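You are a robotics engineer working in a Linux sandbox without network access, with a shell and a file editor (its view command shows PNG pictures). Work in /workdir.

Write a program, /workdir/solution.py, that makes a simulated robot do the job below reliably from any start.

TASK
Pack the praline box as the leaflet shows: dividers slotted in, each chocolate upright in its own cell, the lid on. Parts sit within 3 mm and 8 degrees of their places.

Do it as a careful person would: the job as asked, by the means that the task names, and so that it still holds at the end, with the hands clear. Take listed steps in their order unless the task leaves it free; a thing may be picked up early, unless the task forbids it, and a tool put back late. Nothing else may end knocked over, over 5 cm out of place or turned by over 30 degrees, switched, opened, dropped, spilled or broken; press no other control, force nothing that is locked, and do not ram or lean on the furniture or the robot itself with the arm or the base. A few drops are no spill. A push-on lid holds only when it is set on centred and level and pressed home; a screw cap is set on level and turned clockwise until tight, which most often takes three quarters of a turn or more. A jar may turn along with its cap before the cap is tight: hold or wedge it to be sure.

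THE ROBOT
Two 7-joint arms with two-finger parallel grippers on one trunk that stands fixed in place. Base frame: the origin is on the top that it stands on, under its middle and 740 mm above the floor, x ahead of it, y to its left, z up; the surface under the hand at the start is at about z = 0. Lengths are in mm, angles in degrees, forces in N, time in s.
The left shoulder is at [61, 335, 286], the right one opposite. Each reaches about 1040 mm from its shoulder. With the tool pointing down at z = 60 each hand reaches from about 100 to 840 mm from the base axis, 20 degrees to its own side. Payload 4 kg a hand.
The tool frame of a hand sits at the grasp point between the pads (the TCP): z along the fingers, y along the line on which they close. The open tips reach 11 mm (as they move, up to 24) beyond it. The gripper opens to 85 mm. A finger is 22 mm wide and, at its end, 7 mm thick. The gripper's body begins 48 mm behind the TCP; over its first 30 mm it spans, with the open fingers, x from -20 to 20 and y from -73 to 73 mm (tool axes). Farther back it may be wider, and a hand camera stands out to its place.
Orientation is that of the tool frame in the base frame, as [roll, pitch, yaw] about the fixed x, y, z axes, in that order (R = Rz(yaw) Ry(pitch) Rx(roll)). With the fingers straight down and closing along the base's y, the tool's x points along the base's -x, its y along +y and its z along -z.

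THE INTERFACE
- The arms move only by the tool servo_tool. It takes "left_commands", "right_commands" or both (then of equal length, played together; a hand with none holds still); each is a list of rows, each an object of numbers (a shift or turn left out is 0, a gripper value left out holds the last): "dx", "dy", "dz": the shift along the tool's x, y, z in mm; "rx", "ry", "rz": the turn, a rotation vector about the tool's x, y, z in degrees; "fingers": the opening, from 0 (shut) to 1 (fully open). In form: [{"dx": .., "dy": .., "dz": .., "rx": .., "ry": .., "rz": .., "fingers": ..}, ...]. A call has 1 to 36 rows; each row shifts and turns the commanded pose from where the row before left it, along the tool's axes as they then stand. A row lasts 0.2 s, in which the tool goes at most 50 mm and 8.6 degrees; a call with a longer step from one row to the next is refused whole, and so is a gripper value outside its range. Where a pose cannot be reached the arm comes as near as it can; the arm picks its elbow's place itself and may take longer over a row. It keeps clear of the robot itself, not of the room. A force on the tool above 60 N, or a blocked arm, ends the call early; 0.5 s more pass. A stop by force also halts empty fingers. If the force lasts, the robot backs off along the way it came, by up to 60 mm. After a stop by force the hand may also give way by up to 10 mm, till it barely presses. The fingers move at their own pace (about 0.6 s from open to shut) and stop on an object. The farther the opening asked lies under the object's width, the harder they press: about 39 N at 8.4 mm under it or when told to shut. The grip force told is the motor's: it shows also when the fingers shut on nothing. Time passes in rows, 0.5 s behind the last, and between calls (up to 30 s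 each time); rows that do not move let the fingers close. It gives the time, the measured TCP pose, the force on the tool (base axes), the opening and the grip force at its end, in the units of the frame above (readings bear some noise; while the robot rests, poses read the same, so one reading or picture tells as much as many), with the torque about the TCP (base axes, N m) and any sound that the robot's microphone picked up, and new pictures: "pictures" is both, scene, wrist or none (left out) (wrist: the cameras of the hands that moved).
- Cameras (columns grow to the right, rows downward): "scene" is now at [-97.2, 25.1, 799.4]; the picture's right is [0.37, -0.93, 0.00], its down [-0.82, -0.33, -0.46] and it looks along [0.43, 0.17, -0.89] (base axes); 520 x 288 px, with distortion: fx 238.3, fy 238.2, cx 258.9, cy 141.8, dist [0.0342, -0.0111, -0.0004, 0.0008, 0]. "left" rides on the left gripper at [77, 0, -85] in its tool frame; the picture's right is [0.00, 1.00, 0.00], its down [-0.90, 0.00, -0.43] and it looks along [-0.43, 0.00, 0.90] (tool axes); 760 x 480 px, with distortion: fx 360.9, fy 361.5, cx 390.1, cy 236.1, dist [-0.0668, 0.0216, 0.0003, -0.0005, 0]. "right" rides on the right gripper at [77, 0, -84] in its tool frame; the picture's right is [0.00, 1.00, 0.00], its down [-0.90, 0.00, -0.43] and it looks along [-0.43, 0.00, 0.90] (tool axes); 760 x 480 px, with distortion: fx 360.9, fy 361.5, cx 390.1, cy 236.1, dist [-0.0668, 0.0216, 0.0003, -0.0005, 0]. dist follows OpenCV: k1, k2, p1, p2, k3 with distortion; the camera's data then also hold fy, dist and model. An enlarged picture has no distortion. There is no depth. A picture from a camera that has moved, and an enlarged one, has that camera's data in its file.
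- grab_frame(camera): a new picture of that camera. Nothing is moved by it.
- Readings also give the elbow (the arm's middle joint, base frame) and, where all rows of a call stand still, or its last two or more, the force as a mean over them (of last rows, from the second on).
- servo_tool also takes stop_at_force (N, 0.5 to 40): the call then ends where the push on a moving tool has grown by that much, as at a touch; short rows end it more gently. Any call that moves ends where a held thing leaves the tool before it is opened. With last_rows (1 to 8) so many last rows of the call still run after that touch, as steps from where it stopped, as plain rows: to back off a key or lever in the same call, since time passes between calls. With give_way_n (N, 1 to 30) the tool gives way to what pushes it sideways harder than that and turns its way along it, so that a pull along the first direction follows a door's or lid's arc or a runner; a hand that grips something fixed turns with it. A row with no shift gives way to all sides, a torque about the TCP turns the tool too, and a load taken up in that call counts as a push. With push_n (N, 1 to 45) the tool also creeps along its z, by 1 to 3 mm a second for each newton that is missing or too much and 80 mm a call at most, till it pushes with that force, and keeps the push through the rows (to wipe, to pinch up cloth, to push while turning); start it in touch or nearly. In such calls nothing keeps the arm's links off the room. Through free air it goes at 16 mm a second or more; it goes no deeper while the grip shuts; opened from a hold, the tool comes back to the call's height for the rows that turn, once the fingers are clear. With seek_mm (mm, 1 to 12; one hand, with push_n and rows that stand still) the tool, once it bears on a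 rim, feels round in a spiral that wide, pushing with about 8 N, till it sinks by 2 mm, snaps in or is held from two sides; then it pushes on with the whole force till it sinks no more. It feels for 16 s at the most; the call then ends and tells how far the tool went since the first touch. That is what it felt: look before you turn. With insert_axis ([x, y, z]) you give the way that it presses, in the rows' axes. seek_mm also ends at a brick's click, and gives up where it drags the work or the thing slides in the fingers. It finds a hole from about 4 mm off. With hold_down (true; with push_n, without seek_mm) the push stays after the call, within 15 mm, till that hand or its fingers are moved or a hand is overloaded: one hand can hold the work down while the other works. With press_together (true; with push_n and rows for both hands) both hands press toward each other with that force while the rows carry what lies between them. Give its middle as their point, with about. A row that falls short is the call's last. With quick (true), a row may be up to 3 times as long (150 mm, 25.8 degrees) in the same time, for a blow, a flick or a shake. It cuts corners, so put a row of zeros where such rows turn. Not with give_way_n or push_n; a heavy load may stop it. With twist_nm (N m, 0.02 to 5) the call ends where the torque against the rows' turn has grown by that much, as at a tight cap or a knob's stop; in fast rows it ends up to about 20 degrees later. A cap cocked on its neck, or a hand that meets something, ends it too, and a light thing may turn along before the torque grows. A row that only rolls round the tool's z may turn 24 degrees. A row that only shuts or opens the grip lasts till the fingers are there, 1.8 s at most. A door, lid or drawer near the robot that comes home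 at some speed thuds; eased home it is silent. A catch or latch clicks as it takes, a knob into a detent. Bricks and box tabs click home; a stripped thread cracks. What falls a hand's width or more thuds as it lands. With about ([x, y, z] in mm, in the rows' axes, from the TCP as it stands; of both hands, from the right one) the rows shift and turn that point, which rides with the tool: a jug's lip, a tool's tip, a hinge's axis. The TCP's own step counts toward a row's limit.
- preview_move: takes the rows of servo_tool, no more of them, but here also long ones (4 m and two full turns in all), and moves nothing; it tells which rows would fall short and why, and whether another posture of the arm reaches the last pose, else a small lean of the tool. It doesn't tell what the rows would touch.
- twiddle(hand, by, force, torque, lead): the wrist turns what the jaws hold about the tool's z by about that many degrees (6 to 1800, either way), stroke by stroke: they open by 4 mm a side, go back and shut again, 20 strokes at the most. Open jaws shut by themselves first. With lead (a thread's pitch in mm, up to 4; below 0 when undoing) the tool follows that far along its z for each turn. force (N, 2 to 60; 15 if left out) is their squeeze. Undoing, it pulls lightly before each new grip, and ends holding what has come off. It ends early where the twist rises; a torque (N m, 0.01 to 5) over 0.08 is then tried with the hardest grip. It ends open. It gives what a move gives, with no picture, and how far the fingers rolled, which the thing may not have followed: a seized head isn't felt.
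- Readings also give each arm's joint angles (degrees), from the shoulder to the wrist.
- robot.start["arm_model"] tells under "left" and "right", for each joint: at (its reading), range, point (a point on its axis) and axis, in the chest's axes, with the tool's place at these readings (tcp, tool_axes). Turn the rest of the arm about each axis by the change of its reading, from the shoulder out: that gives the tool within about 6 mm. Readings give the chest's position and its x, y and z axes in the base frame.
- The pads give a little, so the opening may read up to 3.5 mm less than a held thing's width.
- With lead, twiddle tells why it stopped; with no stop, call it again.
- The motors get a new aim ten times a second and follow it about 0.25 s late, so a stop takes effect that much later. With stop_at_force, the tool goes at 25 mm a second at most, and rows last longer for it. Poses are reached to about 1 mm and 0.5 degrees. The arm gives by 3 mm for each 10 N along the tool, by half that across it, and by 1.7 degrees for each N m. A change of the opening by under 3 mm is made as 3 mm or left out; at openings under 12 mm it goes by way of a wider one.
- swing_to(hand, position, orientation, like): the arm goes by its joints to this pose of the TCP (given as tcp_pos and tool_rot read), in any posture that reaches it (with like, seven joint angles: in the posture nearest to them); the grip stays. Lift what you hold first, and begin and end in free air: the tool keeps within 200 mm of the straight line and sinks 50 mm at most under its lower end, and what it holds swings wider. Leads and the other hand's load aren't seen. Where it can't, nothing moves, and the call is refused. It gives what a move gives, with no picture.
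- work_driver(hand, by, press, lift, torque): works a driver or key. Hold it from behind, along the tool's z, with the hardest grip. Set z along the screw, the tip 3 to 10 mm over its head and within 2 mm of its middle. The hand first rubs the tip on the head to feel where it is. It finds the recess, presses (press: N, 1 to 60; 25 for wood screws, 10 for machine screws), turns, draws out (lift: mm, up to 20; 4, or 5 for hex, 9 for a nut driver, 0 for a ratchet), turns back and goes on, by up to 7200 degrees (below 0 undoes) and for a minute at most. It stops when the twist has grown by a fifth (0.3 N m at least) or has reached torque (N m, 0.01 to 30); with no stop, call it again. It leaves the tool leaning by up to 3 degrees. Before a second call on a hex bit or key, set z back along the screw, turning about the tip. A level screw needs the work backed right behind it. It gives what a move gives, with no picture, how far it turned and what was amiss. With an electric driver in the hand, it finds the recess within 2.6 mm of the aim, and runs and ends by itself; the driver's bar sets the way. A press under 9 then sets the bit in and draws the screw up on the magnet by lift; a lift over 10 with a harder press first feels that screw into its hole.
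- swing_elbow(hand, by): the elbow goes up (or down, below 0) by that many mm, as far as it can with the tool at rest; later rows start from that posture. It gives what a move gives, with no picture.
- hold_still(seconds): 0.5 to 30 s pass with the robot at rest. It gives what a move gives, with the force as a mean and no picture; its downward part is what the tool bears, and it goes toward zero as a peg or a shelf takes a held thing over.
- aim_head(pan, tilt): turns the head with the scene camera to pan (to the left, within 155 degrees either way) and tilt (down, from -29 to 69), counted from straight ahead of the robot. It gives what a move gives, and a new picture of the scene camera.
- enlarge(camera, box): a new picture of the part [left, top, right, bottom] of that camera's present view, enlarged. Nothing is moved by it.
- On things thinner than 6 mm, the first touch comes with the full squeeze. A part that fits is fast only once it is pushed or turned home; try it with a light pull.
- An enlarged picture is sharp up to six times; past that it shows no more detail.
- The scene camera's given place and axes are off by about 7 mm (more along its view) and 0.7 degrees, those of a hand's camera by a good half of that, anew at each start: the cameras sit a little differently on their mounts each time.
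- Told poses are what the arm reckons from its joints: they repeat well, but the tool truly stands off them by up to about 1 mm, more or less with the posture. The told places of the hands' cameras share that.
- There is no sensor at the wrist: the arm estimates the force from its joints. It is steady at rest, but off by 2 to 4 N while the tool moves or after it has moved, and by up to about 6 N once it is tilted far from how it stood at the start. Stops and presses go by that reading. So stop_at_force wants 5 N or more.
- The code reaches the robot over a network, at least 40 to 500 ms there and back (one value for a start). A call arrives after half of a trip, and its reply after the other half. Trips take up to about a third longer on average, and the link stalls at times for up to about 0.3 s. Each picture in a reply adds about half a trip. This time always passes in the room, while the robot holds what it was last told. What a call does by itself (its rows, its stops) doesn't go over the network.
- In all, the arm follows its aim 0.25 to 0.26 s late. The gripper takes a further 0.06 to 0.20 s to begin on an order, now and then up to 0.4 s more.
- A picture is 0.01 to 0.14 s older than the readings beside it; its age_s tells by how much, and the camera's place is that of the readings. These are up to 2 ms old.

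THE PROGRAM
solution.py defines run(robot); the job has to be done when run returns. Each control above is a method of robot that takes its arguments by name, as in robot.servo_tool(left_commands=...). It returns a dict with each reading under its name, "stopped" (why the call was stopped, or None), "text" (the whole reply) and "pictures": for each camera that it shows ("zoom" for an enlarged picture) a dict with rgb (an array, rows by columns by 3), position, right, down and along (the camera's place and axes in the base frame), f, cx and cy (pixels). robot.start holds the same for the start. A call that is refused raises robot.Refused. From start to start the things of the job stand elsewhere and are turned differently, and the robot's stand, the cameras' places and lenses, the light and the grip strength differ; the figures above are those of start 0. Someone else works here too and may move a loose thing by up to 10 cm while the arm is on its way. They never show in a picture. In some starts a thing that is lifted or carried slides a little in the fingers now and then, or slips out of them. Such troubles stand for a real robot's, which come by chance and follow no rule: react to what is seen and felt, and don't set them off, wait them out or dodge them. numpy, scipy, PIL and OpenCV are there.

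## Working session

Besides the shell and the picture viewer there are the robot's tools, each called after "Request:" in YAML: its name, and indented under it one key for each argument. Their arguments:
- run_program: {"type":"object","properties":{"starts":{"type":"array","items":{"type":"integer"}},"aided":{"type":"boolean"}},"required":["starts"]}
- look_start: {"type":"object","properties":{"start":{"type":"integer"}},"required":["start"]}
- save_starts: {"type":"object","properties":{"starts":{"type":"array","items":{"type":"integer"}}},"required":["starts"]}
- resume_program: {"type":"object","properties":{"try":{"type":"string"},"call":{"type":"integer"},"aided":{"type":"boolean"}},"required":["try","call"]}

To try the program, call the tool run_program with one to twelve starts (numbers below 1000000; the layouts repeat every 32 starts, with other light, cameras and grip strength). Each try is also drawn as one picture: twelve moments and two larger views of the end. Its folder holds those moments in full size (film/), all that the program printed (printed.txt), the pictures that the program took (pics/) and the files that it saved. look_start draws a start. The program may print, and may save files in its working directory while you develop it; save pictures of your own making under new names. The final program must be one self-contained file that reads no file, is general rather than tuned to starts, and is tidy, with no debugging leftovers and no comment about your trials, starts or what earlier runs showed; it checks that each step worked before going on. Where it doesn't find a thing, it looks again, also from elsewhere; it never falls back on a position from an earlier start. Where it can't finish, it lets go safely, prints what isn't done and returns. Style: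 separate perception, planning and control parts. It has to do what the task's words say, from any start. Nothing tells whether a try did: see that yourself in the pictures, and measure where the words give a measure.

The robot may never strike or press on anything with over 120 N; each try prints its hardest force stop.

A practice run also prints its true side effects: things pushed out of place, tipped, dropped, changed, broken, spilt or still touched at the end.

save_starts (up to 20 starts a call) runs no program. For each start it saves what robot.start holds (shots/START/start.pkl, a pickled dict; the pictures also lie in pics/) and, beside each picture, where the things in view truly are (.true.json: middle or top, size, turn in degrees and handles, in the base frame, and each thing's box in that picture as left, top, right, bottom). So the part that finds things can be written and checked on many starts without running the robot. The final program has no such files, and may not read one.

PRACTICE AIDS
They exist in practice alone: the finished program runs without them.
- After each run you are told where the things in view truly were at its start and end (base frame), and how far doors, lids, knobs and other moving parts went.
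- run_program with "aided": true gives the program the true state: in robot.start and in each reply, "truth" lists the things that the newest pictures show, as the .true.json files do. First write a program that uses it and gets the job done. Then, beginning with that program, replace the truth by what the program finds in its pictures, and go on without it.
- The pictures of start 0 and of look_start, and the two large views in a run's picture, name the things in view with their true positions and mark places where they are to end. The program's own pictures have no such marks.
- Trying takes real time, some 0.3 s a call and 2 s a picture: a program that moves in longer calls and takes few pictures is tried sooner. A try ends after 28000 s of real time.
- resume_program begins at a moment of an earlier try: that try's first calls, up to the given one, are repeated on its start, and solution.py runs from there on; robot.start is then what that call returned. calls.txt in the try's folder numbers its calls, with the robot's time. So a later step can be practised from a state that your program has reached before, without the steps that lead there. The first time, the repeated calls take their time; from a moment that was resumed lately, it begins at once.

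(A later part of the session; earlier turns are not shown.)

View /workdir/v/a.png

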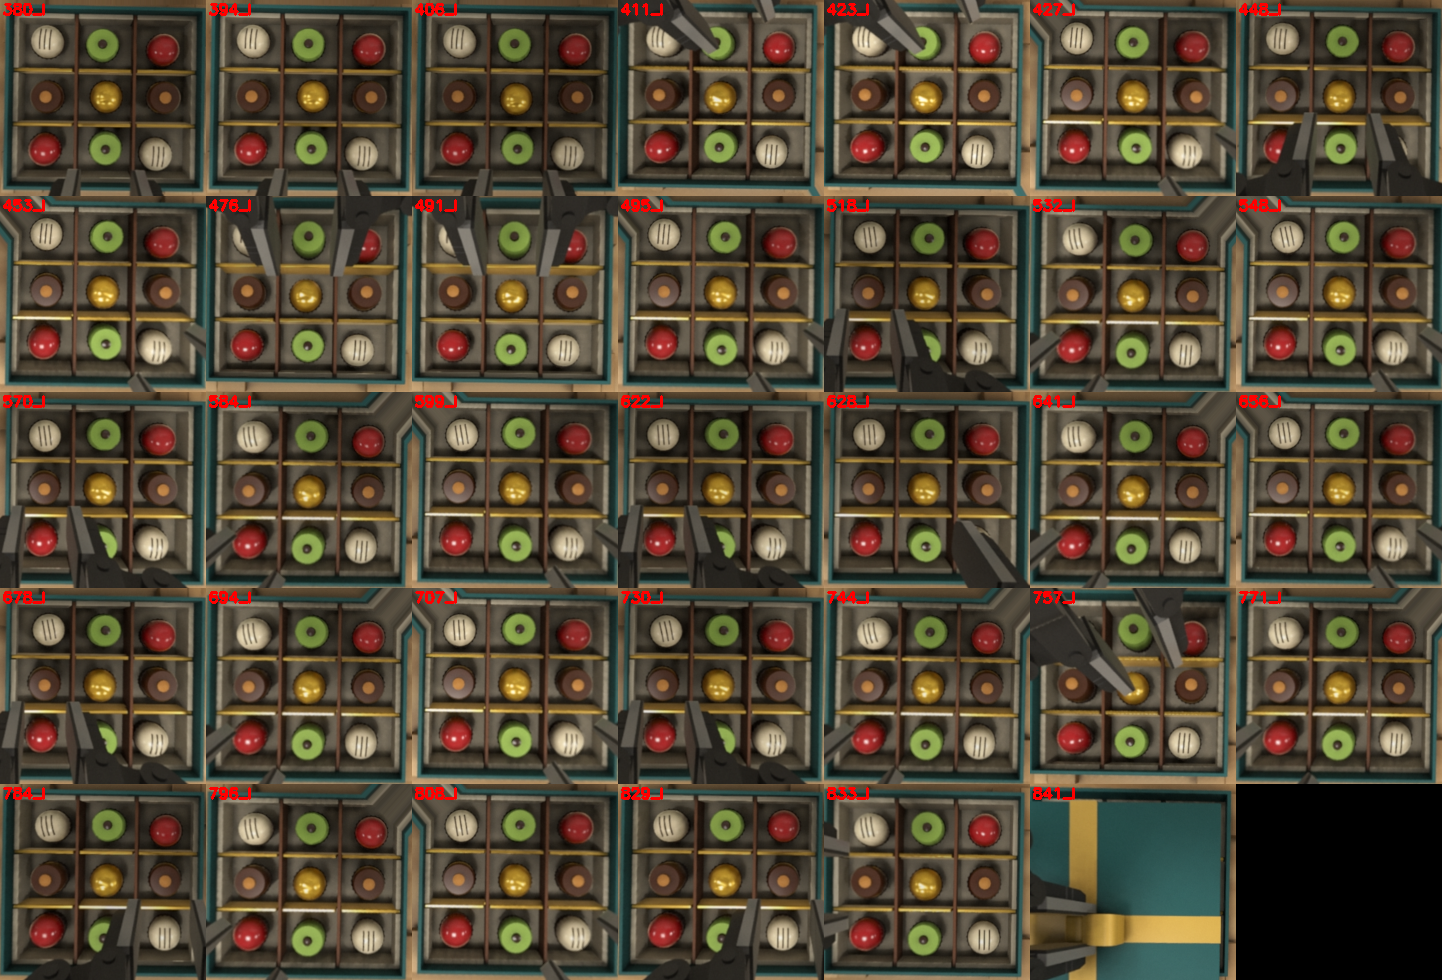

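```bash
cd /workdir && cat src/f_pack.py
```

```text
class Packer:
    """Does the job step by step, with one hand over the table at a time."""

    def __init__(self, robot):
        DBG.begin(robot.start)  # DBG
        self.link = Link(robot)
        self.hands = {side: Hand(self.link, side, robot.start) for side in ("right", "left")}
        self.working = "right"
        self.calibrated = set()
        self.box = None
        self.sightings = Sightings()
        self.standing = []
        self.seated = []
        self.trail, self.next_trail = [], []
        self.filled = set()
        self.flaws = []
        self.lid_taken = False

    # Getting about

    def park(self, hand):
        hand.travel(parking_pose(hand.model), cruise=150)

    def use(self, side):
        """Give the table to one hand; the other keeps out of its way."""
        if self.working != side:
            self.park(self.hands[self.working])
        self.working = side
        return self.hands[side]

    def go(self, hand, pose, **options):
        if not hand.travel(pose, **options):
            raise Setback("the hand could not get there")

    def get_ready(self):
        """Bring both arms into the planned posture, learn their grips' strength and find the box."""
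        for hand in self.hands.values():
            hand.move(hand.aim.raised(max(0.0, 380 - hand.aim.origin[2])), opening=FULL_OPENING)
        waiting = list(self.hands.values())
        for _ in range(2):
            waiting = [hand for hand in waiting if not hand.swing(parking_pose(hand.model))]
        for hand in waiting:
            self.park(hand)
        for hand in self.hands.values():
            hand.gauge_grip()
        DBG.say("squeeze", *[hand.full_squeeze for hand in self.hands.values()])  # DBG
        self.find_box_anew()

    # Looking for things

    def set_box(self, box):
        if self.box is not None:
            box = Frame.flat(*box.origin, self.box.yaw + wrap(box.yaw - self.box.yaw, 180))
        else:
            for hand in self.hands.values():
                hand.model.keep_out = leaflet_keep_out(box)
        self.box = box

    def take_stock(self, view):
        box = find_box(view, 3 if self.box is None else 4)
        if box is not None and (self.box is None or box.gap(self.box)[0] > 8):
            self.set_box(box)
        self.sightings.update(view, self.box)

    def search(self, enough):
        """Look over the table, from high up and then from closer, till enough is known."""
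        sides = sorted(self.hands, key=lambda side: side != self.working)
        for low in (False, True):
            for side in sides:
                for pose in lookouts(self.hands[side].model, low):
                    hand = self.use(side)
                    if hand.travel(pose, cruise=150, opening=FULL_OPENING):
                        self.take_stock(hand.look())
                    if enough():
                        return True
            sides.reverse()
        return False

    def calibrate(self, side):
        hand = self.use(side)
        for _ in range(3):
            views = []
            for pose in calibration_poses(hand.model, self.box):
                if hand.model.strain(pose) < 1 and hand.travel(pose, cruise=100, opening=FULL_OPENING):
                    views.append(hand.look())
            box = next(filter(None, map(find_box, reversed(views))), None)
            if box is None:
                self.find_box_anew()
                continue
            mount, box, support = calibrate_mount(views, box)
            self.set_box(box)
            DBG.say("calib", side, len(views), mount, fr(box), support)  # DBG
            if support > 0.6 and len(views) >= 4:
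                hand.mount = mount
                self.calibrated.add(side)
                return
        raise Setback("the camera could not be set by the box")

    def find_box_anew(self):
        old = self.box
        if not self.search(lambda: self.box is not old):
            raise Setback("the box is not to be seen")

    def overview(self, hand, place):
        """Take stock of what lies round a place from high over it."""
        point = place.origin * [1, 1, 0]
        azimuth = bearing(point - hand.model.shoulder)
        pose = easiest_view(hand.model, point, 360, [azimuth + yaw for yaw in (0, 45, -45, 90, -90)])
        if hand.travel(pose, cruise=150, opening=FULL_OPENING if hand.hold is None else None):
            self.take_stock(hand.look())

    def locate(self, kind):
        if not self.sightings.of(kind) and not self.search(lambda: self.sightings.of(kind)):
            raise Missing("it is not to be seen")
        return self.sightings.of(kind)

    def track_box(self, view, both_ways=True):
        """Take the box's place from this picture; true if it shows the box about where it was."""
        box, better, worse = fit_box(view, self.box)
        DBG.say("  box", fr(self.box.inverse() @ box), better, worse, DBG.true("praline box", box))  # DBG
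        if (worse if both_ways else better) < 0.5:
            return False
        self.set_box(box)
        return True

    def over_box(self, hand, place, cruise=80.0, both_ways=True):
        """Go to a tool pose given in the box's frame, following the box if it has moved; gives the view from there."""
        for _ in range(4):
            expected = self.box
            self.go(hand, self.box @ place, cruise=cruise)
            view = hand.look()
            if not self.track_box(view, both_ways):
                self.overview(hand, self.box)
            elif self.box.gap(expected)[0] < 5:
                return view
        raise Setback("the box is not where it was")

    def face_box(self, hand, pose):
        """Measure the box with the hand turned as in this pose of the box's frame."""
        middle = np.array([0, 0, RIM_Z])
        poses = [viewing_pose(middle, distance, pose.yaw, lean) for distance in (190, 230) for lean in (pose.lean, 0, 12)]
        return self.over_box(hand, min(poses, key=lambda view: max(hand.model.strain(self.box @ view), 0.5)))

    def side_costs(self):
        return {side: 0.0 if side == self.working else 0.12 for side in self.hands}

    @property
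    def models(self):
        return {side: hand.model for side, hand in self.hands.items()}

    def obstacles(self, kind, part):
        """What stands in the fingers' way to a part; a fallen gold strip may itself have been sighted as foil."""
        ignored = [*STRIP_LENGTH, "foil"] if kind == "long" else STRIP_LENGTH
        loose = [(name, frame) for name, frame, _ in self.sightings.parts if name not in ignored and frame.gap(part)[0] > 16]
        return Obstacles(self.box, loose + [(name, frame) for name, frame in self.fixed_strips() if frame is not part])

    def fixed_strips(self):
        """Kind and frame of the strips in the board's grooves and in the box's slots."""
        return self.standing + [(kind, self.box @ seat) for kind, seat in self.seated]

    def plan(self, kind, grips, goals):
        """The cheapest transfer of a part of this kind; stripes come to lie askew only where nothing else will do."""
        def hindrance(part, pose):
            if kind not in PROFILES:
                return 0.0
            return min(self.obstacles(kind, part).cost(pose, JAWS[kind]), 3.0) + 0.04 * (kind == STRIPED) * askew[part]

        askew = {part: abs(wrap(part.yaw - seen.yaw, 180)) for seen in self.locate(kind)
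                 for part in turns([seen], PRALINE_TURN if kind in PROFILES else 180)}
        transfer = plan_transfer(self.models, self.side_costs(), list(askew), grips, goals, self.box, hindrance)
        if transfer is None:
            raise Setback("no arm reaches it")
        return transfer

    def ready(self, side):
        if side not in self.calibrated:
            self.calibrate(side)
        return self.use(side)

    def look_round(self, point, eyes):
        """Views of a point from these offsets, as far as the better placed hand gets there."""
        def easiest(hand, eye):
            return min(((cost + hand.model.strain(pose) + 0.001 * hand.aim.gap(pose)[1], pose)
                        for pose, cost in views_of(point, eye)), key=lambda option: option[0])

        hand = self.ready(min(self.hands, key=lambda side: 6 * self.side_costs()[side]
                              + sum(min(easiest(self.hands[side], eye)[0], 2.0) for eye in eyes)))
        views = []
        for eye in eyes:
            pose = easiest(hand, eye)[1]
            if hand.model.strain(pose) < 1 and hand.travel(pose, opening=FULL_OPENING):
                views.append(hand.look())
        return views

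    def choose(self, options):
        """Of tool poses in the box's frame with their costs, the easiest, and the hand for it."""
        cost, side, pose = min(((cost + 3 * side_cost + effort(self.hands[side].model, self.box @ pose), side, pose)
                                for side, side_cost in self.side_costs().items() for pose, cost in options),
                               key=lambda option: option[0])
        if not np.isfinite(cost):
            raise Setback("no arm reaches it")
        return self.ready(side), pose

    def approach(self, kind, grips, goals):
        """Bring a hand over a part of this kind and see it from there; gives the hand and the transfer."""
        for _ in range(4):
            transfer = self.plan(kind, grips, goals)
            if transfer.side not in self.calibrated:
                self.calibrate(transfer.side)
                continue
            hand = self.use(transfer.side)
            DBG.say("plan", kind, transfer.side, transfer.cost, transfer.grip.tips, transfer.part.yaw, transfer.grip.lean, transfer.goal.yaw)  # DBG
            if kind != "lid" or np.linalg.norm(self.box.into(transfer.part.origin)) > 190:
                self.face_box(hand, transfer.goal @ transfer.grip)
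            self.go(hand, (transfer.part @ transfer.grip).raised(55), opening=FULL_OPENING)
            view = hand.look()
            part = refit(view, transfer.part, kind)
            self.sightings.forget(transfer.part)
            if part is not None:
                DBG.say("  part", fr(part), DBG.true(kind, part))  # DBG
                transfer.part = part
                if kind in STRIP_LENGTH:
                    seen = [(name, frame) for name in STRIP_LENGTH for frame in self.sightings.of(name)]
                    self.standing = neighbours(part, seen + self.standing)
                    DBG.say("  standing", len(seen), *[fr(frame) for _, frame in self.standing])  # DBG
                return hand, transfer
            DBG.say("  NOT THERE", fr(transfer.part), DBG.true(kind, transfer.part))  # DBG
            self.overview(hand, transfer.part)
        raise Missing("it is never where it was seen")

    def hover(self, hand, pose, opening):
        """Go to a safe height over a pose that may be tilted, with the fingers set for it."""
        hand.fingers(opening)
        above = pose.shifted(45 * way_out(pose))
        self.go(hand, above.raised(max(10.0, 95 - above.tips[2])), cruise=110)

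    def reach_down(self, hand, pose, opening, slack, ease):
        """Bring the open fingers down to this pose; from a touch within the slack they ease off a little."""
        way = way_out(pose)
        if not hand.follow([pose.shifted(45 * way), pose.shifted(25 * way)], step=10, opening=opening):
            raise Setback("the hand could not get down to it")
        if hand.feel(pose, 8.0, step=4.0):
            DBG.say("  touch", fr(pose.inverse() @ hand.pose), hand.read("ft_force"))  # DBG
            if hand.pose.gap(pose)[0] > slack:
                hand.model.missed.append(pose)
                raise Hindered(pose.tips)
            hand.move(hand.pose.shifted(ease * way))

    def close_on(self, hand, kind, transfer):
        wide, least = JAWS[kind]
        self.reach_down(hand, transfer.part @ transfer.grip, wide, 4.0, 0.7)
        tight = hand.opening_for(PRALINE_WIDTH, PRALINE_SQUEEZE) if kind in PROFILES else 0
        hand.grip(transfer.part, tight, least, load_spheres(kind))
        DBG.say("  grip", hand.width, hand.read("grasp_force"), fr(transfer.part.inverse() @ hand.pose), hand.read("ft_force"))  # DBG
        return hand, transfer.goal

    def take(self, kind, grips, goals):
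        """Close a hand on a part of this kind, in a way that suits one of the goals; gives the hand and that goal."""
        hand, transfer = self.approach(kind, grips, goals)
        return self.close_on(hand, kind, transfer)

    def put_back(self, hand):
        """Set the held part down where it was taken, or else on what lies under it."""
        if hand.travel(hand.source.raised(20), cruise=100):
            hand.feel(hand.source.raised(-2))
        else:
            hand.feel(hand.aim.raised(-hand.aim.tips[2]))

    # The dividers

    def see_held_strip(self, hand, view, kind, with_ends):
        strip = fit_held_strip(view, hand.part, kind)
        if strip is not None and with_ends:
            strip = fit_held_ends(view, strip, kind)
        if strip is not None:
            DBG.say("  held", fr(hand.part.inverse() @ strip), 0, hand.width, DBG.true(kind, strip))  # DBG
            hand.hold = view.tool.inverse() @ strip

    def slide_strip(self, slide):
        DBG.say("plan slide", slide.side, slide.cost, fr(slide.pose), slide.shift)  # DBG
        hand = self.ready(slide.side)
        self.hover(hand, slide.pose, 0.0)
        hand.move(slide.pose.raised(18), step=9)
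        if hand.feel(slide.pose.raised(-7), 6.0):
            DBG.say("  touch", hand.pose.origin - slide.pose.origin, hand.read("ft_force"))  # DBG
            hand.move(hand.pose.raised(-1.5))
            DBG.say("  press", hand.pose.origin - slide.pose.origin, hand.read("ft_force"))  # DBG
            hand.feel(hand.aim.shifted(slide.shift), 15.0, step=4.0)
            DBG.say("  slid", hand.pose.origin - slide.pose.origin, hand.read("ft_force"))  # DBG
        hand.rise(hand.aim.tips[2] + 25, step=8)
        self.trail.append(hand.aim.tips)

    def take_stray(self, kind, strip, slots):
        """Pick up a strip that has got out of place, by its faces if it stands on edge."""
        obstacles = self.obstacles(kind, strip)
        slide = plan_slide(self.models, self.side_costs(), strip, kind, obstacles)
        if slide is not None:
            self.slide_strip(slide)
            raise Setback("it lay hemmed in and had to be slid clear")
        transfer = plan_transfer(self.models, self.side_costs(), turns([strip]), strip_grips(kind), slots, self.box,
                                 lambda part, pose: obstacles.cost(pose, JAWS[kind]))
        if transfer is None:
            return self.hand_over(kind, strip, slots, obstacles)
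        DBG.say("plan stray", transfer.side, transfer.cost, transfer.grip.tips, transfer.grip.lean)  # DBG
        hand = self.ready(transfer.side)
        self.hover(hand, transfer.part @ transfer.grip, JAWS[kind][0])
        return self.close_on(hand, kind, transfer)
< truncated lines 308-323 >
...cles)
        if plan is None:
            raise Setback("it lies where the fingers cannot take it")
        give, take = plan.give, plan.take
        DBG.say("plan handover", give.side, give.cost, give.grip.tips, take.cost, take.grip.tips, take.grip.lean, fr(plan.meeting))  # DBG
        taker, giver = self.ready(take.side), self.ready(give.side)
        pose = (give.part @ give.grip).nudged([0, 0, 4, 0, 0, 0])
        self.hover(giver, pose, EDGE_JAWS[0])
        self.reach_down(giver, pose, EDGE_JAWS[0], 7.0, -0.3)
        giver.grip(give.part, giver.opening_for(STRIP_HEIGHT, EDGE_SQUEEZE), EDGE_JAWS[1], load_spheres(kind))
        DBG.say("  edge grip", giver.width, giver.read("grasp_force"), fr(give.part.inverse() @ Frame(giver.pose.tips)), giver.read("ft_force"))  # DBG
        giver.rise(giver.aim.tips[2] + 25, step=6)
        self.trail[-1:-1] = [plan.meeting.origin, (plan.meeting.origin + give.part.origin) / 2]
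        self.go(giver, giver.carrying(plan.meeting), cruise=130)
        pose = giver.part @ take.grip
        self.go(taker, pose.nudged([0, 0, -60, 0, 0, 0]), cruise=200, opening=FULL_OPENING)
        strip = fit_held_strip(taker.look(), giver.part, kind) or giver.part
        DBG.say("  meeting", fr(giver.part.inverse() @ strip), DBG.true(kind, strip), fr(strip.nudged([0, 0, 9, 0, 0, 0])))  # DBG
        pose = strip @ take.grip
        taker.move(pose.nudged([0, 0, -25, 0, 0, 0]), step=8, opening=JAWS[kind][0])
        if taker.feel(pose, 8.0, step=4.0):
            raise Setback("the fingers met something")
        taker.grip(strip, 0, JAWS[kind][1], load_spheres(kind))
        DBG.say("  taken", taker.width, taker.read("ft_force"), giver.read("ft_force"))  # DBG
        taker.source = taker.carrying(self.box @ take.goal.raised(RIM_Z - FLOOR_Z))
        giver.release(EDGE_JAWS[0])
        giver.back_off(60)
        return self.use(take.side), take.goal

    def take_strip(self, kind, slots):
        """Take a strip that has gone astray along the trail, or else one from the board."""
        while self.trail:
            place = self.trail[-1] * [1, 1, 0] + 25 * UP
            known = self.fixed_strips() + (ribbons(self.locate("lid")[0]) if kind == "long" else [])
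            strips = find_strips_anyhow(self.look_round(place, eyes_all_round()), place, kind, known)
            self.standing += [(kind, strip) for strip in strips if in_groove(strip)]
            strays = [strip for strip in strips if not in_groove(strip)]
            DBG.say("strays", place, *map(fr, strips), *[DBG.true(kind, strip) for strip in strays])  # DBG
            if strays:
                self.sightings.forget(strays[0], 20)
                return self.take_stray_or_twin(kind, strays[0], slots)
            self.trail.pop()
        try:
            return self.take(kind, strip_grips(kind), slots)
        except Missing:
            self.trail = [self.box.origin] + [strip.origin for strip in self.sightings.of(kind)]
            raise

    def is_seated(self, kind, seat):
        middle = (self.box @ seat).out(STRIP_HEIGHT * UP)
        views = self.look_round(middle, [(self.box @ seat).axes @ [0, side * 105, 185] for side in (1, -1)])
        for view in views:
            self.track_box(view)
        DBG.say("END", kind, DBG.true(kind, self.box @ seat), DBG.true("praline box", self.box))  # DBG
        return strip_lift(views, self.box @ seat, kind) < 2.8

    def place_strip(self, kind, sign):
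        """Put a strip into its slots; after a setback the trail tells where it may have got to."""
        seat = slot_frame(kind, sign)
        if not (self.trail and self.is_seated(kind, seat)):
            hand, slot = self.take_strip(kind, turns([seat]))
            self.trail = [hand.source.tips, self.box.origin]
            try:
                self.insert_strip(hand, kind, slot)
            except Slipped:
                self.trail.append(hand.aim.tips)
                raise
            if not self.is_seated(kind, seat):
                raise Setback("it does not sit in its slots")
        self.seated.append((kind, seat))
        self.trail, self.next_trail = self.next_trail, []

    def insert_strip(self, hand, kind, slot):
        hand.move(hand.aim.raised(14), step=7)
        if abs(hand.part.axes[2, 2]) < 0.99:
            hand.rise(130)
        inward = -np.sign(slot.axes[:, 1] @ slot.origin)

        def tool(*place):
            return hand.carrying(self.box @ slot @ strip_over(kind, *place))
  # DBG
        def report(tag):  # DBG
            e = (self.box @ slot).inverse() @ hand.part  # DBG
            a = np.radians(e.yaw) * 72  # DBG
            DBG.say(f"  {tag} along {e.origin[0]:.2f} lat {e.origin[1] + a:.2f} {e.origin[1] - a:.2f} z {e.origin[2] + FLOOR_Z:.1f} pitch {e.lean:.2f}", hand.read("ft_force"))  # DBG

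        view = self.over_box(hand, hand.carrying(slot @ strip_over(kind, -12, 10 * inward, 64)), 85, False)
        self.see_held_strip(hand, view, kind, True)
        hand.move(tool(-3, 0, 54, 4), step=8)
        hand.follow([tool(-3, 0, 45, 4), tool(0.9, 0, 45, 4), tool(0.7, 0, 44.8, 2), tool(0.5, 0, 44.5, 0)], step=3)
        view = hand.look()
        self.track_box(view, False)
        self.see_held_strip(hand, view, kind, False)
        report("in")  # DBG
        for near, far in ((0, 0), (1, 1), (-1, -1), (1, -1), (-1, 1), (2, 2), (-2, -2)):
            def shifted(height):
                change = [0, (near + far) / 2, 0, 0, 0, np.degrees((near - far) / STRIP_LENGTH[kind])]
                return hand.carrying(self.box @ slot.nudged(change).raised(height - FLOOR_Z))

            hand.move(shifted(min(hand.part.origin[2] + 3, 43)), step=3)
            hand.feel(shifted(FLOOR_Z - 1.5), 6.0)
            report("down")  # DBG
            if hand.part.origin[2] < FLOOR_Z + 2:
                break
        hand.release(14)
        hand.rise(75)

    # The pralines

    def see_cell(self, cell):
        """The frame of the cell's praline in the cell's own."""
        kind, middle = CELLS[cell], cell_frame(cell)
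        for eye in ([0, 0, 200], [0, 0, 165]):
            hand, pose = self.choose(views_of(middle.origin, np.array(eye, float)))
            view = self.over_box(hand, pose)
            praline, support = fit_praline(view, self.box @ middle, kind, 9.0)
            DBG.say("CELL", kind, cell, ((self.box @ middle).inverse() @ praline).origin[:2], ((self.box @ middle).inverse() @ praline).yaw, support, praline_kind(view, praline), hand.side, pose.yaw, pose.lean, DBG.cell(kind, cell))  # DBG
            if praline_kind(view, praline) == kind or support > 0.7:
                return (self.box @ middle).inverse() @ praline
        if is_bare(view, self.box @ middle):
            self.filled.discard(cell)
        raise Setback("it does not stand in its cell")

    def fill_cell(self, cell):
        if cell not in self.filled:
            self.place_praline(cell)
        return self.see_cell(cell)

    def place_praline(self, cell):
        if CELLS[cell] == STRIPED:
            hand, goal = self.take(STRIPED, praline_grips(DIAGONALS), turns([cell_frame(cell)]))
        else:
            hand, goal = self.take(CELLS[cell], praline_grips(), cell_goals(cell))
        self.over_box(hand, hand.carrying(goal.raised(42)), 72, False)
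        DBG.say("  over", hand.width, hand.read("grasp_force"), fr(hand.part), DBG.true(CELLS[cell], hand.part))  # DBG
        pose = hand.carrying(self.box @ goal)
        hand.feel(pose.raised(LINER_Z + 0.9 + corner_drop(pose.lean) - pose.tips[2]), 6.0, step=3.0)
        DBG.say("  down", fr((self.box @ goal).inverse() @ hand.part), hand.width, hand.read("ft_force"))  # DBG
        hand.release(hand.width + 4.5)
        self.filled.add(cell)
        hand.rise(62, step=8)

    def pinch(self, cell, yaw, shift, twist):
        """Slide a praline along one diagonal of its cell by closing the fingers lightly on its cap, and turn it."""
        hand, pose = self.choose([(pose.shifted(shift), cost) for pose, cost in pinches(cell, yaw)])
        self.face_box(hand, pose)
        hand.fingers(30)
        self.over_box(hand, pose.raised(28), 70, False)
        hand.move((self.box @ pose).raised(10), step=9)
        hand.feel(self.box @ pose, 6.0)
        hand.fingers(14)
        DBG.say("  pinch", hand.side, shift[:2], fr(self.box.inverse() @ hand.pose), hand.width, hand.read("grasp_force"), hand.read("ft_force"))  # DBG
        if twist:
            hand.twist(twist)
        hand.fingers(23 if twist else 28)
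        hand.rise(62, step=8)

    def centre_praline(self, cell):
        """Pinch a praline toward the middle of its cell, aiming off by what the last pinch left; set its stripes."""
        error, shifts = self.fill_cell(cell), {}
        for limit in (1.5, 1.7, 1.9, 2.1, 2.3):
            twist = np.clip(-0.55 * error.yaw, -12, 12) if abs(error.yaw) > 3.7 + limit else 0.0
            if np.linalg.norm(error.origin) < limit and not twist:
                break
            for yaw in DIAGONALS:
                way = about_z(yaw)[:, 1]
                if abs(error.origin @ way) > 0.9 or twist:
                    shifts[yaw] = np.clip(shifts[yaw] - 0.8 * error.origin @ way, -2, 2) if yaw in shifts else 0.0
                    self.pinch(cell, yaw, shifts[yaw] * way, twist)
            error = self.see_cell(cell)
        if np.linalg.norm(error.origin) > 2.7:
            raise Setback("it stays off the middle of its cell")
        if abs(error.yaw) > 7:
            self.flaws.append(f"the turn of a {CELLS[cell]} praline")

    # The lid

    def see_held_lid(self, hand):
        """Measure the lid in the fingers; gives the view of what lies beside it."""
        view = hand.look()
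        lid, support = fit_held_lid(view, hand.part)
        DBG.say("  held", fr(hand.part.inverse() @ lid), support, fr(lid), DBG.true("lid", lid))  # DBG
        if support < 0.3:
            raise Setback("it is not in the fingers as it was taken")
        hand.hold = view.tool.inverse() @ lid
        view.hide(lid_corners(lid))
        return view

    def lid_is_on(self):
        seat = self.box @ Frame([0, 0, LID_SEAT_Z])
        for view in self.look_round(seat.out(LID_HEIGHT * UP), [190 * UP]):
            lid, support = fit_loose_lid(view, seat)
            error = seat.inverse() @ lid
            DBG.say("END lid", fr(error), support, DBG.true("lid", self.box), DBG.true("praline box", self.box))  # DBG
            if support > 0.55 and np.linalg.norm(error.origin) < 4.5 and lid.gap(seat)[1] < 2.5:
                return True
        return False

    def move_lid_from(self, place):
        """Set the lid back a little if it has got too near to a place where the fingers have to go."""
        for lid in self.sightings.of("lid")[:1]:
            shift = lid_shift(lid, place)
            if shift is not None:
                DBG.say("plan lid shift", shift)  # DBG
                hand, _ = self.take("lid", lid_grips(), turns([self.box.inverse() @ lid.shifted(shift)]))
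                goal = hand.aim.shifted(shift)
                hand.follow([hand.aim.raised(6), goal.raised(6)], step=4)
                hand.feel(goal.raised(-2))
                self.sightings.parts.append(("lid", hand.part, 0.0))
                hand.release(JAWS["lid"][0])
                hand.rise(100)

    def put_on_lid(self):
        if self.lid_taken and self.lid_is_on():
            return
        hand, seat = self.take("lid", lid_grips(), turns([Frame([0, 0, LID_SEAT_Z])]))
        self.lid_taken = True

        def tool(aside, back, height):
            return hand.carrying(self.box @ seat.nudged([aside, -back, height - LID_SEAT_Z, 0, 0, 0]))

        for aside in (35, -35):
            self.go(hand, tool(aside, 15, RIM_Z + 16), cruise=100 if aside > 0 else 0)
            self.track_box(self.see_held_lid(hand), False)
        hand.move(tool(0, 0, RIM_Z + 10), step=15)
        self.see_held_lid(hand)
        hand.feel(tool(0, 0, LID_SEAT_Z - 2), 8.0)
        DBG.say("  down", fr(self.box.inverse() @ hand.part), hand.read("ft_force"))  # DBG
        self.see_held_lid(hand)
        if hand.part.origin[2] > RIM_Z - 6:
            raise Setback("it rests on the rim")
        hand.release(36)
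        hand.rise(120)
        if not self.lid_is_on():
            raise Setback("it does not sit on the box")

    # The job

    def let_go(self):
        """Set down what the hands hold, and draw them back."""
        for hand in sorted(self.hands.values(), key=lambda hand: hand.side == self.working):
            with suppress(Setback):
                if hand.side != self.working and hand.aim.gap(parking_pose(hand.model))[0] > 20:
                    hand.back_off(60)
                    self.park(hand)
                if hand.hold is not None:
                    self.put_back(hand)
            if hand.side == self.working:
                hand.release(max(hand.width + 5, 14))
                hand.rise(100)

    def recover(self, trouble):
        """Free the hands, see how things lie now, and make room where that was lacking."""
        self.let_go()
        hand = self.hands[self.working]
        self.overview(hand, hand.aim)
        DBG.dump()  # DBG
        if isinstance(trouble, Hindered):
            self.move_lid_from(trouble.place)
        for _, strip in self.standing:
            self.move_lid_from(strip.origin)

    def attempt(self, name, step, *arguments):
        """Do a step, with fresh tries after setbacks; true if it worked."""
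        for _ in range(8):
            try:
                step(*arguments)
                return True
            except TROUBLES as trouble:
                print(f"{name}: {trouble}")
                DBG.say("SETBACK", name, trouble)  # DBG
                with suppress(*TROUBLES):
                    self.recover(trouble)
        return False

    def pack(self):
        """Do the job as far as it goes; gives what is not done."""
        if not self.attempt("box", self.get_ready):
            return ["the dividers", "the pralines", "the lid"]
        for kind in STRIP_LENGTH:
            if not all(self.attempt(f"{kind} divider", self.place_strip, kind, sign) for sign in (1, -1)):
                return [f"{4 - len(self.seated)} of the dividers", "the pralines", "the lid"]
        placed = [cell for cell, kind in CELLS.items() if self.attempt(f"{kind} praline", self.fill_cell, cell)]
        centred = [cell for cell in placed if self.attempt(f"{CELLS[cell]} praline", self.centre_praline, cell)]
        missing = [f"a {kind} praline" for cell, kind in CELLS.items() if cell not in centred]
        closed = not missing and self.attempt("lid", self.put_on_lid)
        return self.flaws + missing + ([] if closed else ["the lid"])


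def run(robot):
    packer = Packer(robot)
    undone = packer.pack()
    with suppress(Setback):
        packer.park(packer.hands[packer.working])
    print("Not done: " + ", ".join(undone) + "." if undone else "The box is packed.")
```

```bash
cd /workdir && cat src/e_hand.py src/c_arm.py; cat runs/055_start213/printed.txt
```

```text
# ==============================================================================================================
# Control
# ==============================================================================================================

class Setback(Exception):
    """A step did not work out; it can be tried again."""


class Slipped(Setback):
    """The part has left the fingers."""


class Missing(Setback):
    """The part is not found standing where it was looked for."""


class Hindered(Setback):
    """The open fingers have met something on their way down to a place."""

    def __init__(self, place):
        super().__init__("the fingers met something")
        self.place = place


TROUBLES = (Setback, ValueError, cv2.error)   # the last two come from pictures that no fit makes sense of


class Link:
    """The robot and its latest readings."""

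    def __init__(self, robot):
        self.robot = robot
        self.readings = robot.start

    def call(self, name, **arguments):
        try:
            reply = getattr(self.robot, name)(**arguments)
        except self.robot.Refused as refusal:
            raise Setback(f"the robot refused: {refusal}") from refusal
        DBG.called(name, reply)  # DBG
        self.readings = {**self.readings, **reply}
        return reply


class Hand:
    """Moves one arm and keeps track of the pose that it was last told."""

    def __init__(self, link, side, start):
        self.link, self.side = link, side
        self.model = ArmModel(start, side)
        self.aim = self.pose
        self.mount = np.zeros(6)
        self.gains = None
        self.hold = self.source = None
        self.least_width = self.full_squeeze = 0.0

    def read(self, name):
        return np.array(self.link.readings[f"{self.side}_{name}"], float)

    @property
    def pose(self):
        return Frame(self.read("tcp_pos"), Rotation.from_euler("xyz", self.read("tool_rot"), degrees=True).as_matrix())

    @property
    def width(self):
        return float(self.read("grip_width"))

    def feels_part(self):
        return self.width > self.least_width and self.read("grasp_force") > 2

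    def rows_through(self, poses, step=48.0, angle=8.3):
        rows, here = [], self.aim
        for goal in poses:
            distance, rotation = here.gap(goal)
            if distance < 0.01 and rotation < 0.01 and len(poses) > 1:
                continue
            start, count = here, int(max(distance / step, rotation / angle) - 1e-6) + 1
            for index in range(count):
                there = start.toward(goal, (index + 1) / count)
                change = [*here.into(there.origin), *turn_vector(here.axes.T @ there.axes)]
                rows.append((dict(zip(("dx", "dy", "dz", "rx", "ry", "rz"), map(float, change))), there))
                here = there
        return rows

    def play(self, commands, **options):
        reply = self.link.call("servo_tool", **{f"{self.side}_commands": commands}, **options)
        if self.hold is not None and (not self.feels_part() or "left the tool" in (reply["stopped"] or "")):
            self.aim = self.pose
            self.drop_load()
            DBG.say("SLIP", self.pose.tips, self.width, self.read("grasp_force"), reply["stopped"], len(commands))  # DBG
            raise Slipped("it slipped out of the fingers")
        return reply

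    def is_at(self, goal):
        distance, rotation = goal.gap(self.pose)
        return distance < 1.5 and rotation < 1.0

    def follow(self, poses, step=48.0, opening=None):
        """Go through the poses; false if the arm was blocked or fell short."""
        rows = self.rows_through(poses, step)
        for first in range(0, len(rows), 36):
            batch = rows[first:first + 36]
            commands, goal = [row for row, _ in batch], batch[-1][1]
            if opening is not None:
                commands[0]["fingers"] = opening / FULL_OPENING
            reply = self.play(commands)
            if not reply["stopped"] and not self.is_at(goal):
                DBG.say("lag", self.side, goal.gap(self.pose), [k for k in reply if "reach" in k])  # DBG
                reply = self.play([{"dx": 0.0}] * 3)
            if reply["stopped"] or goal.gap(self.pose)[0] > 5.5 or goal.gap(self.pose)[1] > 2.5:
                DBG.say("SHORT", self.side, goal.gap(self.pose), reply["stopped"], self.read("joint angles"), self.model.joints(goal))  # DBG
                self.aim = self.pose
                self.model.missed.append(goal)
                if "force" in (reply["stopped"] or ""):
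                    raise Setback("the hand ran into something")
                return False
            self.aim = goal.toward(self.pose, 0.1)
            if not self.is_at(goal):
                self.aim = Frame(self.pose.origin, self.aim.axes)
        return True

    def feel(self, goal, force=6.0, step=2.0):
        """Go straight toward the goal till something resists; true if it did."""
        start = self.aim
        line = goal.origin - start.origin
        step = max(step, np.linalg.norm(line) / 35)
        reply = self.play([row for row, _ in self.rows_through([goal], step)], stop_at_force=force)
        share = (self.pose.origin - start.origin) @ line / (line @ line)
        self.aim = start.toward(goal, share) if reply["stopped"] else goal
        if self.aim.gap(self.pose)[0] > 4:
            self.aim = self.pose
        return bool(reply["stopped"])

    def move(self, goal, **options):
        return self.follow([goal], **options)

    def twist(self, angle):
        """Turn about the vertical through the fingertips, till what they touch slides out from between them."""
        goal = Frame(self.aim.tips, about_z(angle)) @ self.aim.shifted(-self.aim.tips)
        reply = self.play([row for row, _ in self.rows_through([goal])])
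        self.aim = self.pose if reply["stopped"] else goal

    def fingers(self, opening):
        self.play([{"fingers": min(opening / FULL_OPENING, 1.0)}])

    def gauge_grip(self):
        """Learn the gripper's strength by shutting it on nothing."""
        self.fingers(0)
        self.full_squeeze = float(self.read("grasp_force"))

    def opening_for(self, width, force):
        """The opening to ask so that a thing of this width is squeezed with about this force."""
        return width - 8.4 * force / max(self.full_squeeze, force)

    def grip(self, part, opening, least_width, spheres):
        """Close the fingers on a part that has this frame."""
        self.fingers(opening)
        self.least_width = least_width
        if not self.feels_part():
            self.model.missed.append(self.aim)
            raise Setback("the fingers closed on nothing")
        self.hold, self.source = self.pose.inverse() @ part, self.aim
        self.model.load = np.c_[self.hold.out(spheres[:, :3]), spheres[:, 3]]

    def drop_load(self):
        self.hold, self.model.load = None, np.zeros((0, 4))

    def release(self, opening):
        self.drop_load()
        self.fingers(opening)

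    def carrying(self, part):
        """The tool's pose that puts the held part at this frame."""
        return part @ self.hold.inverse()

    @property
    def part(self):
        return self.pose @ self.hold

    def rise(self, height, **options):
        """Go straight up till the fingertips are at least this high."""
        return self.move(self.aim.raised(max(0.0, height - self.aim.tips[2])), **options)

    def back_off(self, distance):
        return self.move(self.aim.nudged([0, 0, -distance, 0, 0, 0]), step=12)

    def swing(self, goal):
        """Go by the joints into the elbow-up posture at this pose."""
        try:
            self.link.call("swing_to", hand=self.side, position=goal.origin.tolist(),
                           orientation=Rotation.from_matrix(goal.axes).as_euler("xyz", degrees=True).tolist(),
                           like=self.model.joints(goal).tolist())
        except Setback:
            return False
        self.aim = self.pose
        return self.aim.gap(goal)[0] < 10

    def raise_elbow(self):
        if abs(self.read("joint angles")[2]) > 35:
            self.link.call("swing_elbow", hand=self.side, by=400)
            self.aim = self.pose

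    def travel(self, goal, cruise=80.0, opening=None):
        """Go up, across and down to the goal; false if the hand could not get there."""
        self.raise_elbow()
        if self.follow(self.model.route(self.aim, goal, cruise), opening=opening):
            return True
        if self.aim.gap(goal)[0] < 10 and self.move(goal):
            return True
        self.rise(200)
        return self.swing(goal.raised(max(0.0, 200 - goal.tips[2]))) and self.move(goal, opening=opening)

    def look(self):
        picture = self.link.call("grab_frame", camera=self.side)["pictures"][self.side]
        if self.gains is None:
            self.gains = white_gains(picture["rgb"])
        DBG.looked(self, picture)  # DBG
        return View(picture, self.pose, self.width, self.mount, self.gains)


# ==============================================================================================================
# Planning
# ==============================================================================================================

UPPER_ARM, FOREARM, WRIST_TO_TCP = 420.8, 314.3, 309.5
COLUMN_RADIUS = 52.0
HAND_SPHERES = np.array([
    [0, 45, -62, 28], [0, -45, -62, 28], [0, 0, -100, 48], [-35, 0, -95, 28],
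    [72, 20, -100, 26], [72, -20, -100, 26], [0, 0, -165, 48], [0, 0, -235, 48], [0, 0, -310, 50]], float)


def distance_to_segment(points, start, end):
    along = end - start
    share = np.clip((points - start) @ along / (along @ along), 0, 1)
    return np.linalg.norm(points - start - share[:, None] * along, axis=1)


class ArmModel:
    """One arm with its elbow straight up: joint angles, reach and clearance for a tool pose."""

    def __init__(self, start, side):
        chest = Frame(start["chest position"], np.array(start["chest axes"]).T)
        feet = {name: chest.out(arm["point"][0]) * [1, 1, 0] for name, arm in start["arm_model"].items()}
        self.sign = 1.0 if side == "left" else -1.0
        self.shoulder = feet[side] + chest.origin[2] * UP
        self.columns = [(foot, foot + 330 * UP, COLUMN_RADIUS + 8) for foot in feet.values()]
        self.columns += [(foot + 350 * UP, foot + 520 * UP, 85.0) for name, foot in feet.items() if name != side]
        self.columns.append((np.array([-35.0, 0, 0]), np.array([-35.0, 0, 800]), 35.0))
        self.keep_out = None
        self.load = np.zeros((0, 4))
        self.missed = []

    def wrist(self, pose):
        """Azimuth and radius of the wrist about the shoulder, and its height over it."""
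        offset = pose.out([0, 0, -WRIST_TO_TCP]) - self.shoulder
        return bearing(offset), np.hypot(offset[0], offset[1]), offset[2]

    def joints(self, pose):
        azimuth, radius, height = self.wrist(pose)
        cosine = (radius ** 2 + height ** 2 - UPPER_ARM ** 2 - FOREARM ** 2) / (2 * UPPER_ARM * FOREARM)
        bend = np.arccos(np.clip(cosine, -1, 1))
        lift = np.arctan2(radius, height) - np.arctan2(FOREARM * np.sin(bend), UPPER_ARM + FOREARM * np.cos(bend))
        bend, lift = np.degrees([bend, lift])
        hand = (about_z(azimuth) @ about_y(lift + bend)).T @ pose.axes @ about_z(180)
        twist, roll = self.sign * bearing(hand[:, 2]), self.sign * bearing([-hand[2, 0], hand[2, 1]])
        nod = np.degrees(np.arccos(np.clip(hand[2, 2], -1, 1)))
        if nod < 12:
            twist, roll = 0.0, wrap(twist + roll)
        return np.array([-self.sign * azimuth, lift, 0.0, bend, twist, nod, roll])

    def clearance(self, pose, joints):
        """Least gap from the hand and its load to the robot's columns, its own upper arm and the keep-out."""
        spheres = np.vstack([HAND_SPHERES, self.load])
        centres, radii = pose.out(spheres[:, :3]), spheres[:, 3]
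        elbow = self.shoulder + about_z(-self.sign * joints[0]) @ about_y(joints[1]) @ (UPPER_ARM * UP)
        gaps = [distance_to_segment(centres, start, end) - radii - radius
                for start, end, radius in self.columns + [(self.shoulder, elbow, COLUMN_RADIUS)]]
        if self.keep_out is not None:
            gaps.append(self.keep_out(centres) - radii)
        return min(np.min(gap) for gap in gaps)

    def strain(self, pose):
        """0 for an easy pose, growing toward the limits; 1 or more counts as out of reach."""
        joints = self.joints(pose)
        nearness = [(abs(joints[0]) - 120) / 40, (joints[3] - 132) / 11.5, (42 - joints[3]) / 24,
                    (abs(joints[4]) - 60) / 50, min((24 - joints[5]) / 19, 0.88), (joints[5] - 100) / 13,
                    (abs(joints[6]) - 148) / 20, (20 - self.clearance(pose, joints)) / 20]
        return max(0.0, *nearness) ** 2

    def setbacks_near(self, pose):
        """A cost for being like poses that have not worked out, whatever their height."""
        gaps = [pose.gap(other.raised(pose.origin[2] - other.origin[2])) for other in self.missed]
        return sum(np.exp(-(distance / 20) ** 2 - (angle / 6) ** 2) + 0.5 * (distance < 90 and angle < 14)
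                   for distance, angle in gaps)

    def arc(self, start, goal, bulge):
        """Poses round the shoulder from start to goal that keep the last joint off its stop."""
        def polar(pose):
            azimuth, radius, _ = self.wrist(pose)
            joints = self.joints(pose)
            roll = -self.sign * (joints[6] + joints[4] * np.cos(np.radians(joints[5])))
            return np.array([azimuth, radius, pose.tips[2], roll + wrap(pose.yaw - azimuth - roll), pose.lean])

        first, last = polar(start), polar(goal)
        change = last - first
        length = np.linalg.norm([np.radians(change[0]) * (max(first[1], last[1]) + abs(bulge)),
                                 abs(change[1]) + np.pi * abs(bulge), change[2]])
        count = int(max(length / 42, np.hypot(change[0] + change[3], change[4]) / 7.5, abs(change[3]) / 9)) + 1
        poses = []
        for share in np.arange(1, count) / count:
            azimuth, radius, height, yaw, lean = first + share * change
            radius += bulge * np.sin(np.pi * share)
            pose = tool_pose([0, 0, height], azimuth + yaw, lean)
            shift = self.shoulder + about_z(azimuth)[:, 0] * radius - pose.out([0, 0, -WRIST_TO_TCP])
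            poses.append(pose.shifted(shift * [1, 1, 0]))
        return poses + [goal]

    def route(self, start, goal, cruise):
        """Up to the cruising height of the fingertips, across on the easiest arc, and down to the goal."""
        best = None
        for extra in (0, 120, 260):
            ends = [pose.raised(max(0.0, cruise + extra - pose.tips[2])) for pose in (start, goal)]
            allowed = max(0.7, *(self.strain(pose) + 0.02 for pose in ends))
            for bulge in (0, 50, -50, 110, -110):
                poses = self.arc(*ends, bulge)
                worst = max(self.strain(pose) for pose in poses)
                if best is None or worst < best[0]:
                    best = (worst, [ends[0]] + poses + [goal])
                if worst <= min(allowed, 1.0):
                    return best[1]
        return best[1]


white praline: it stays off the middle of its cell
Not done: the turn of a white praline.
```

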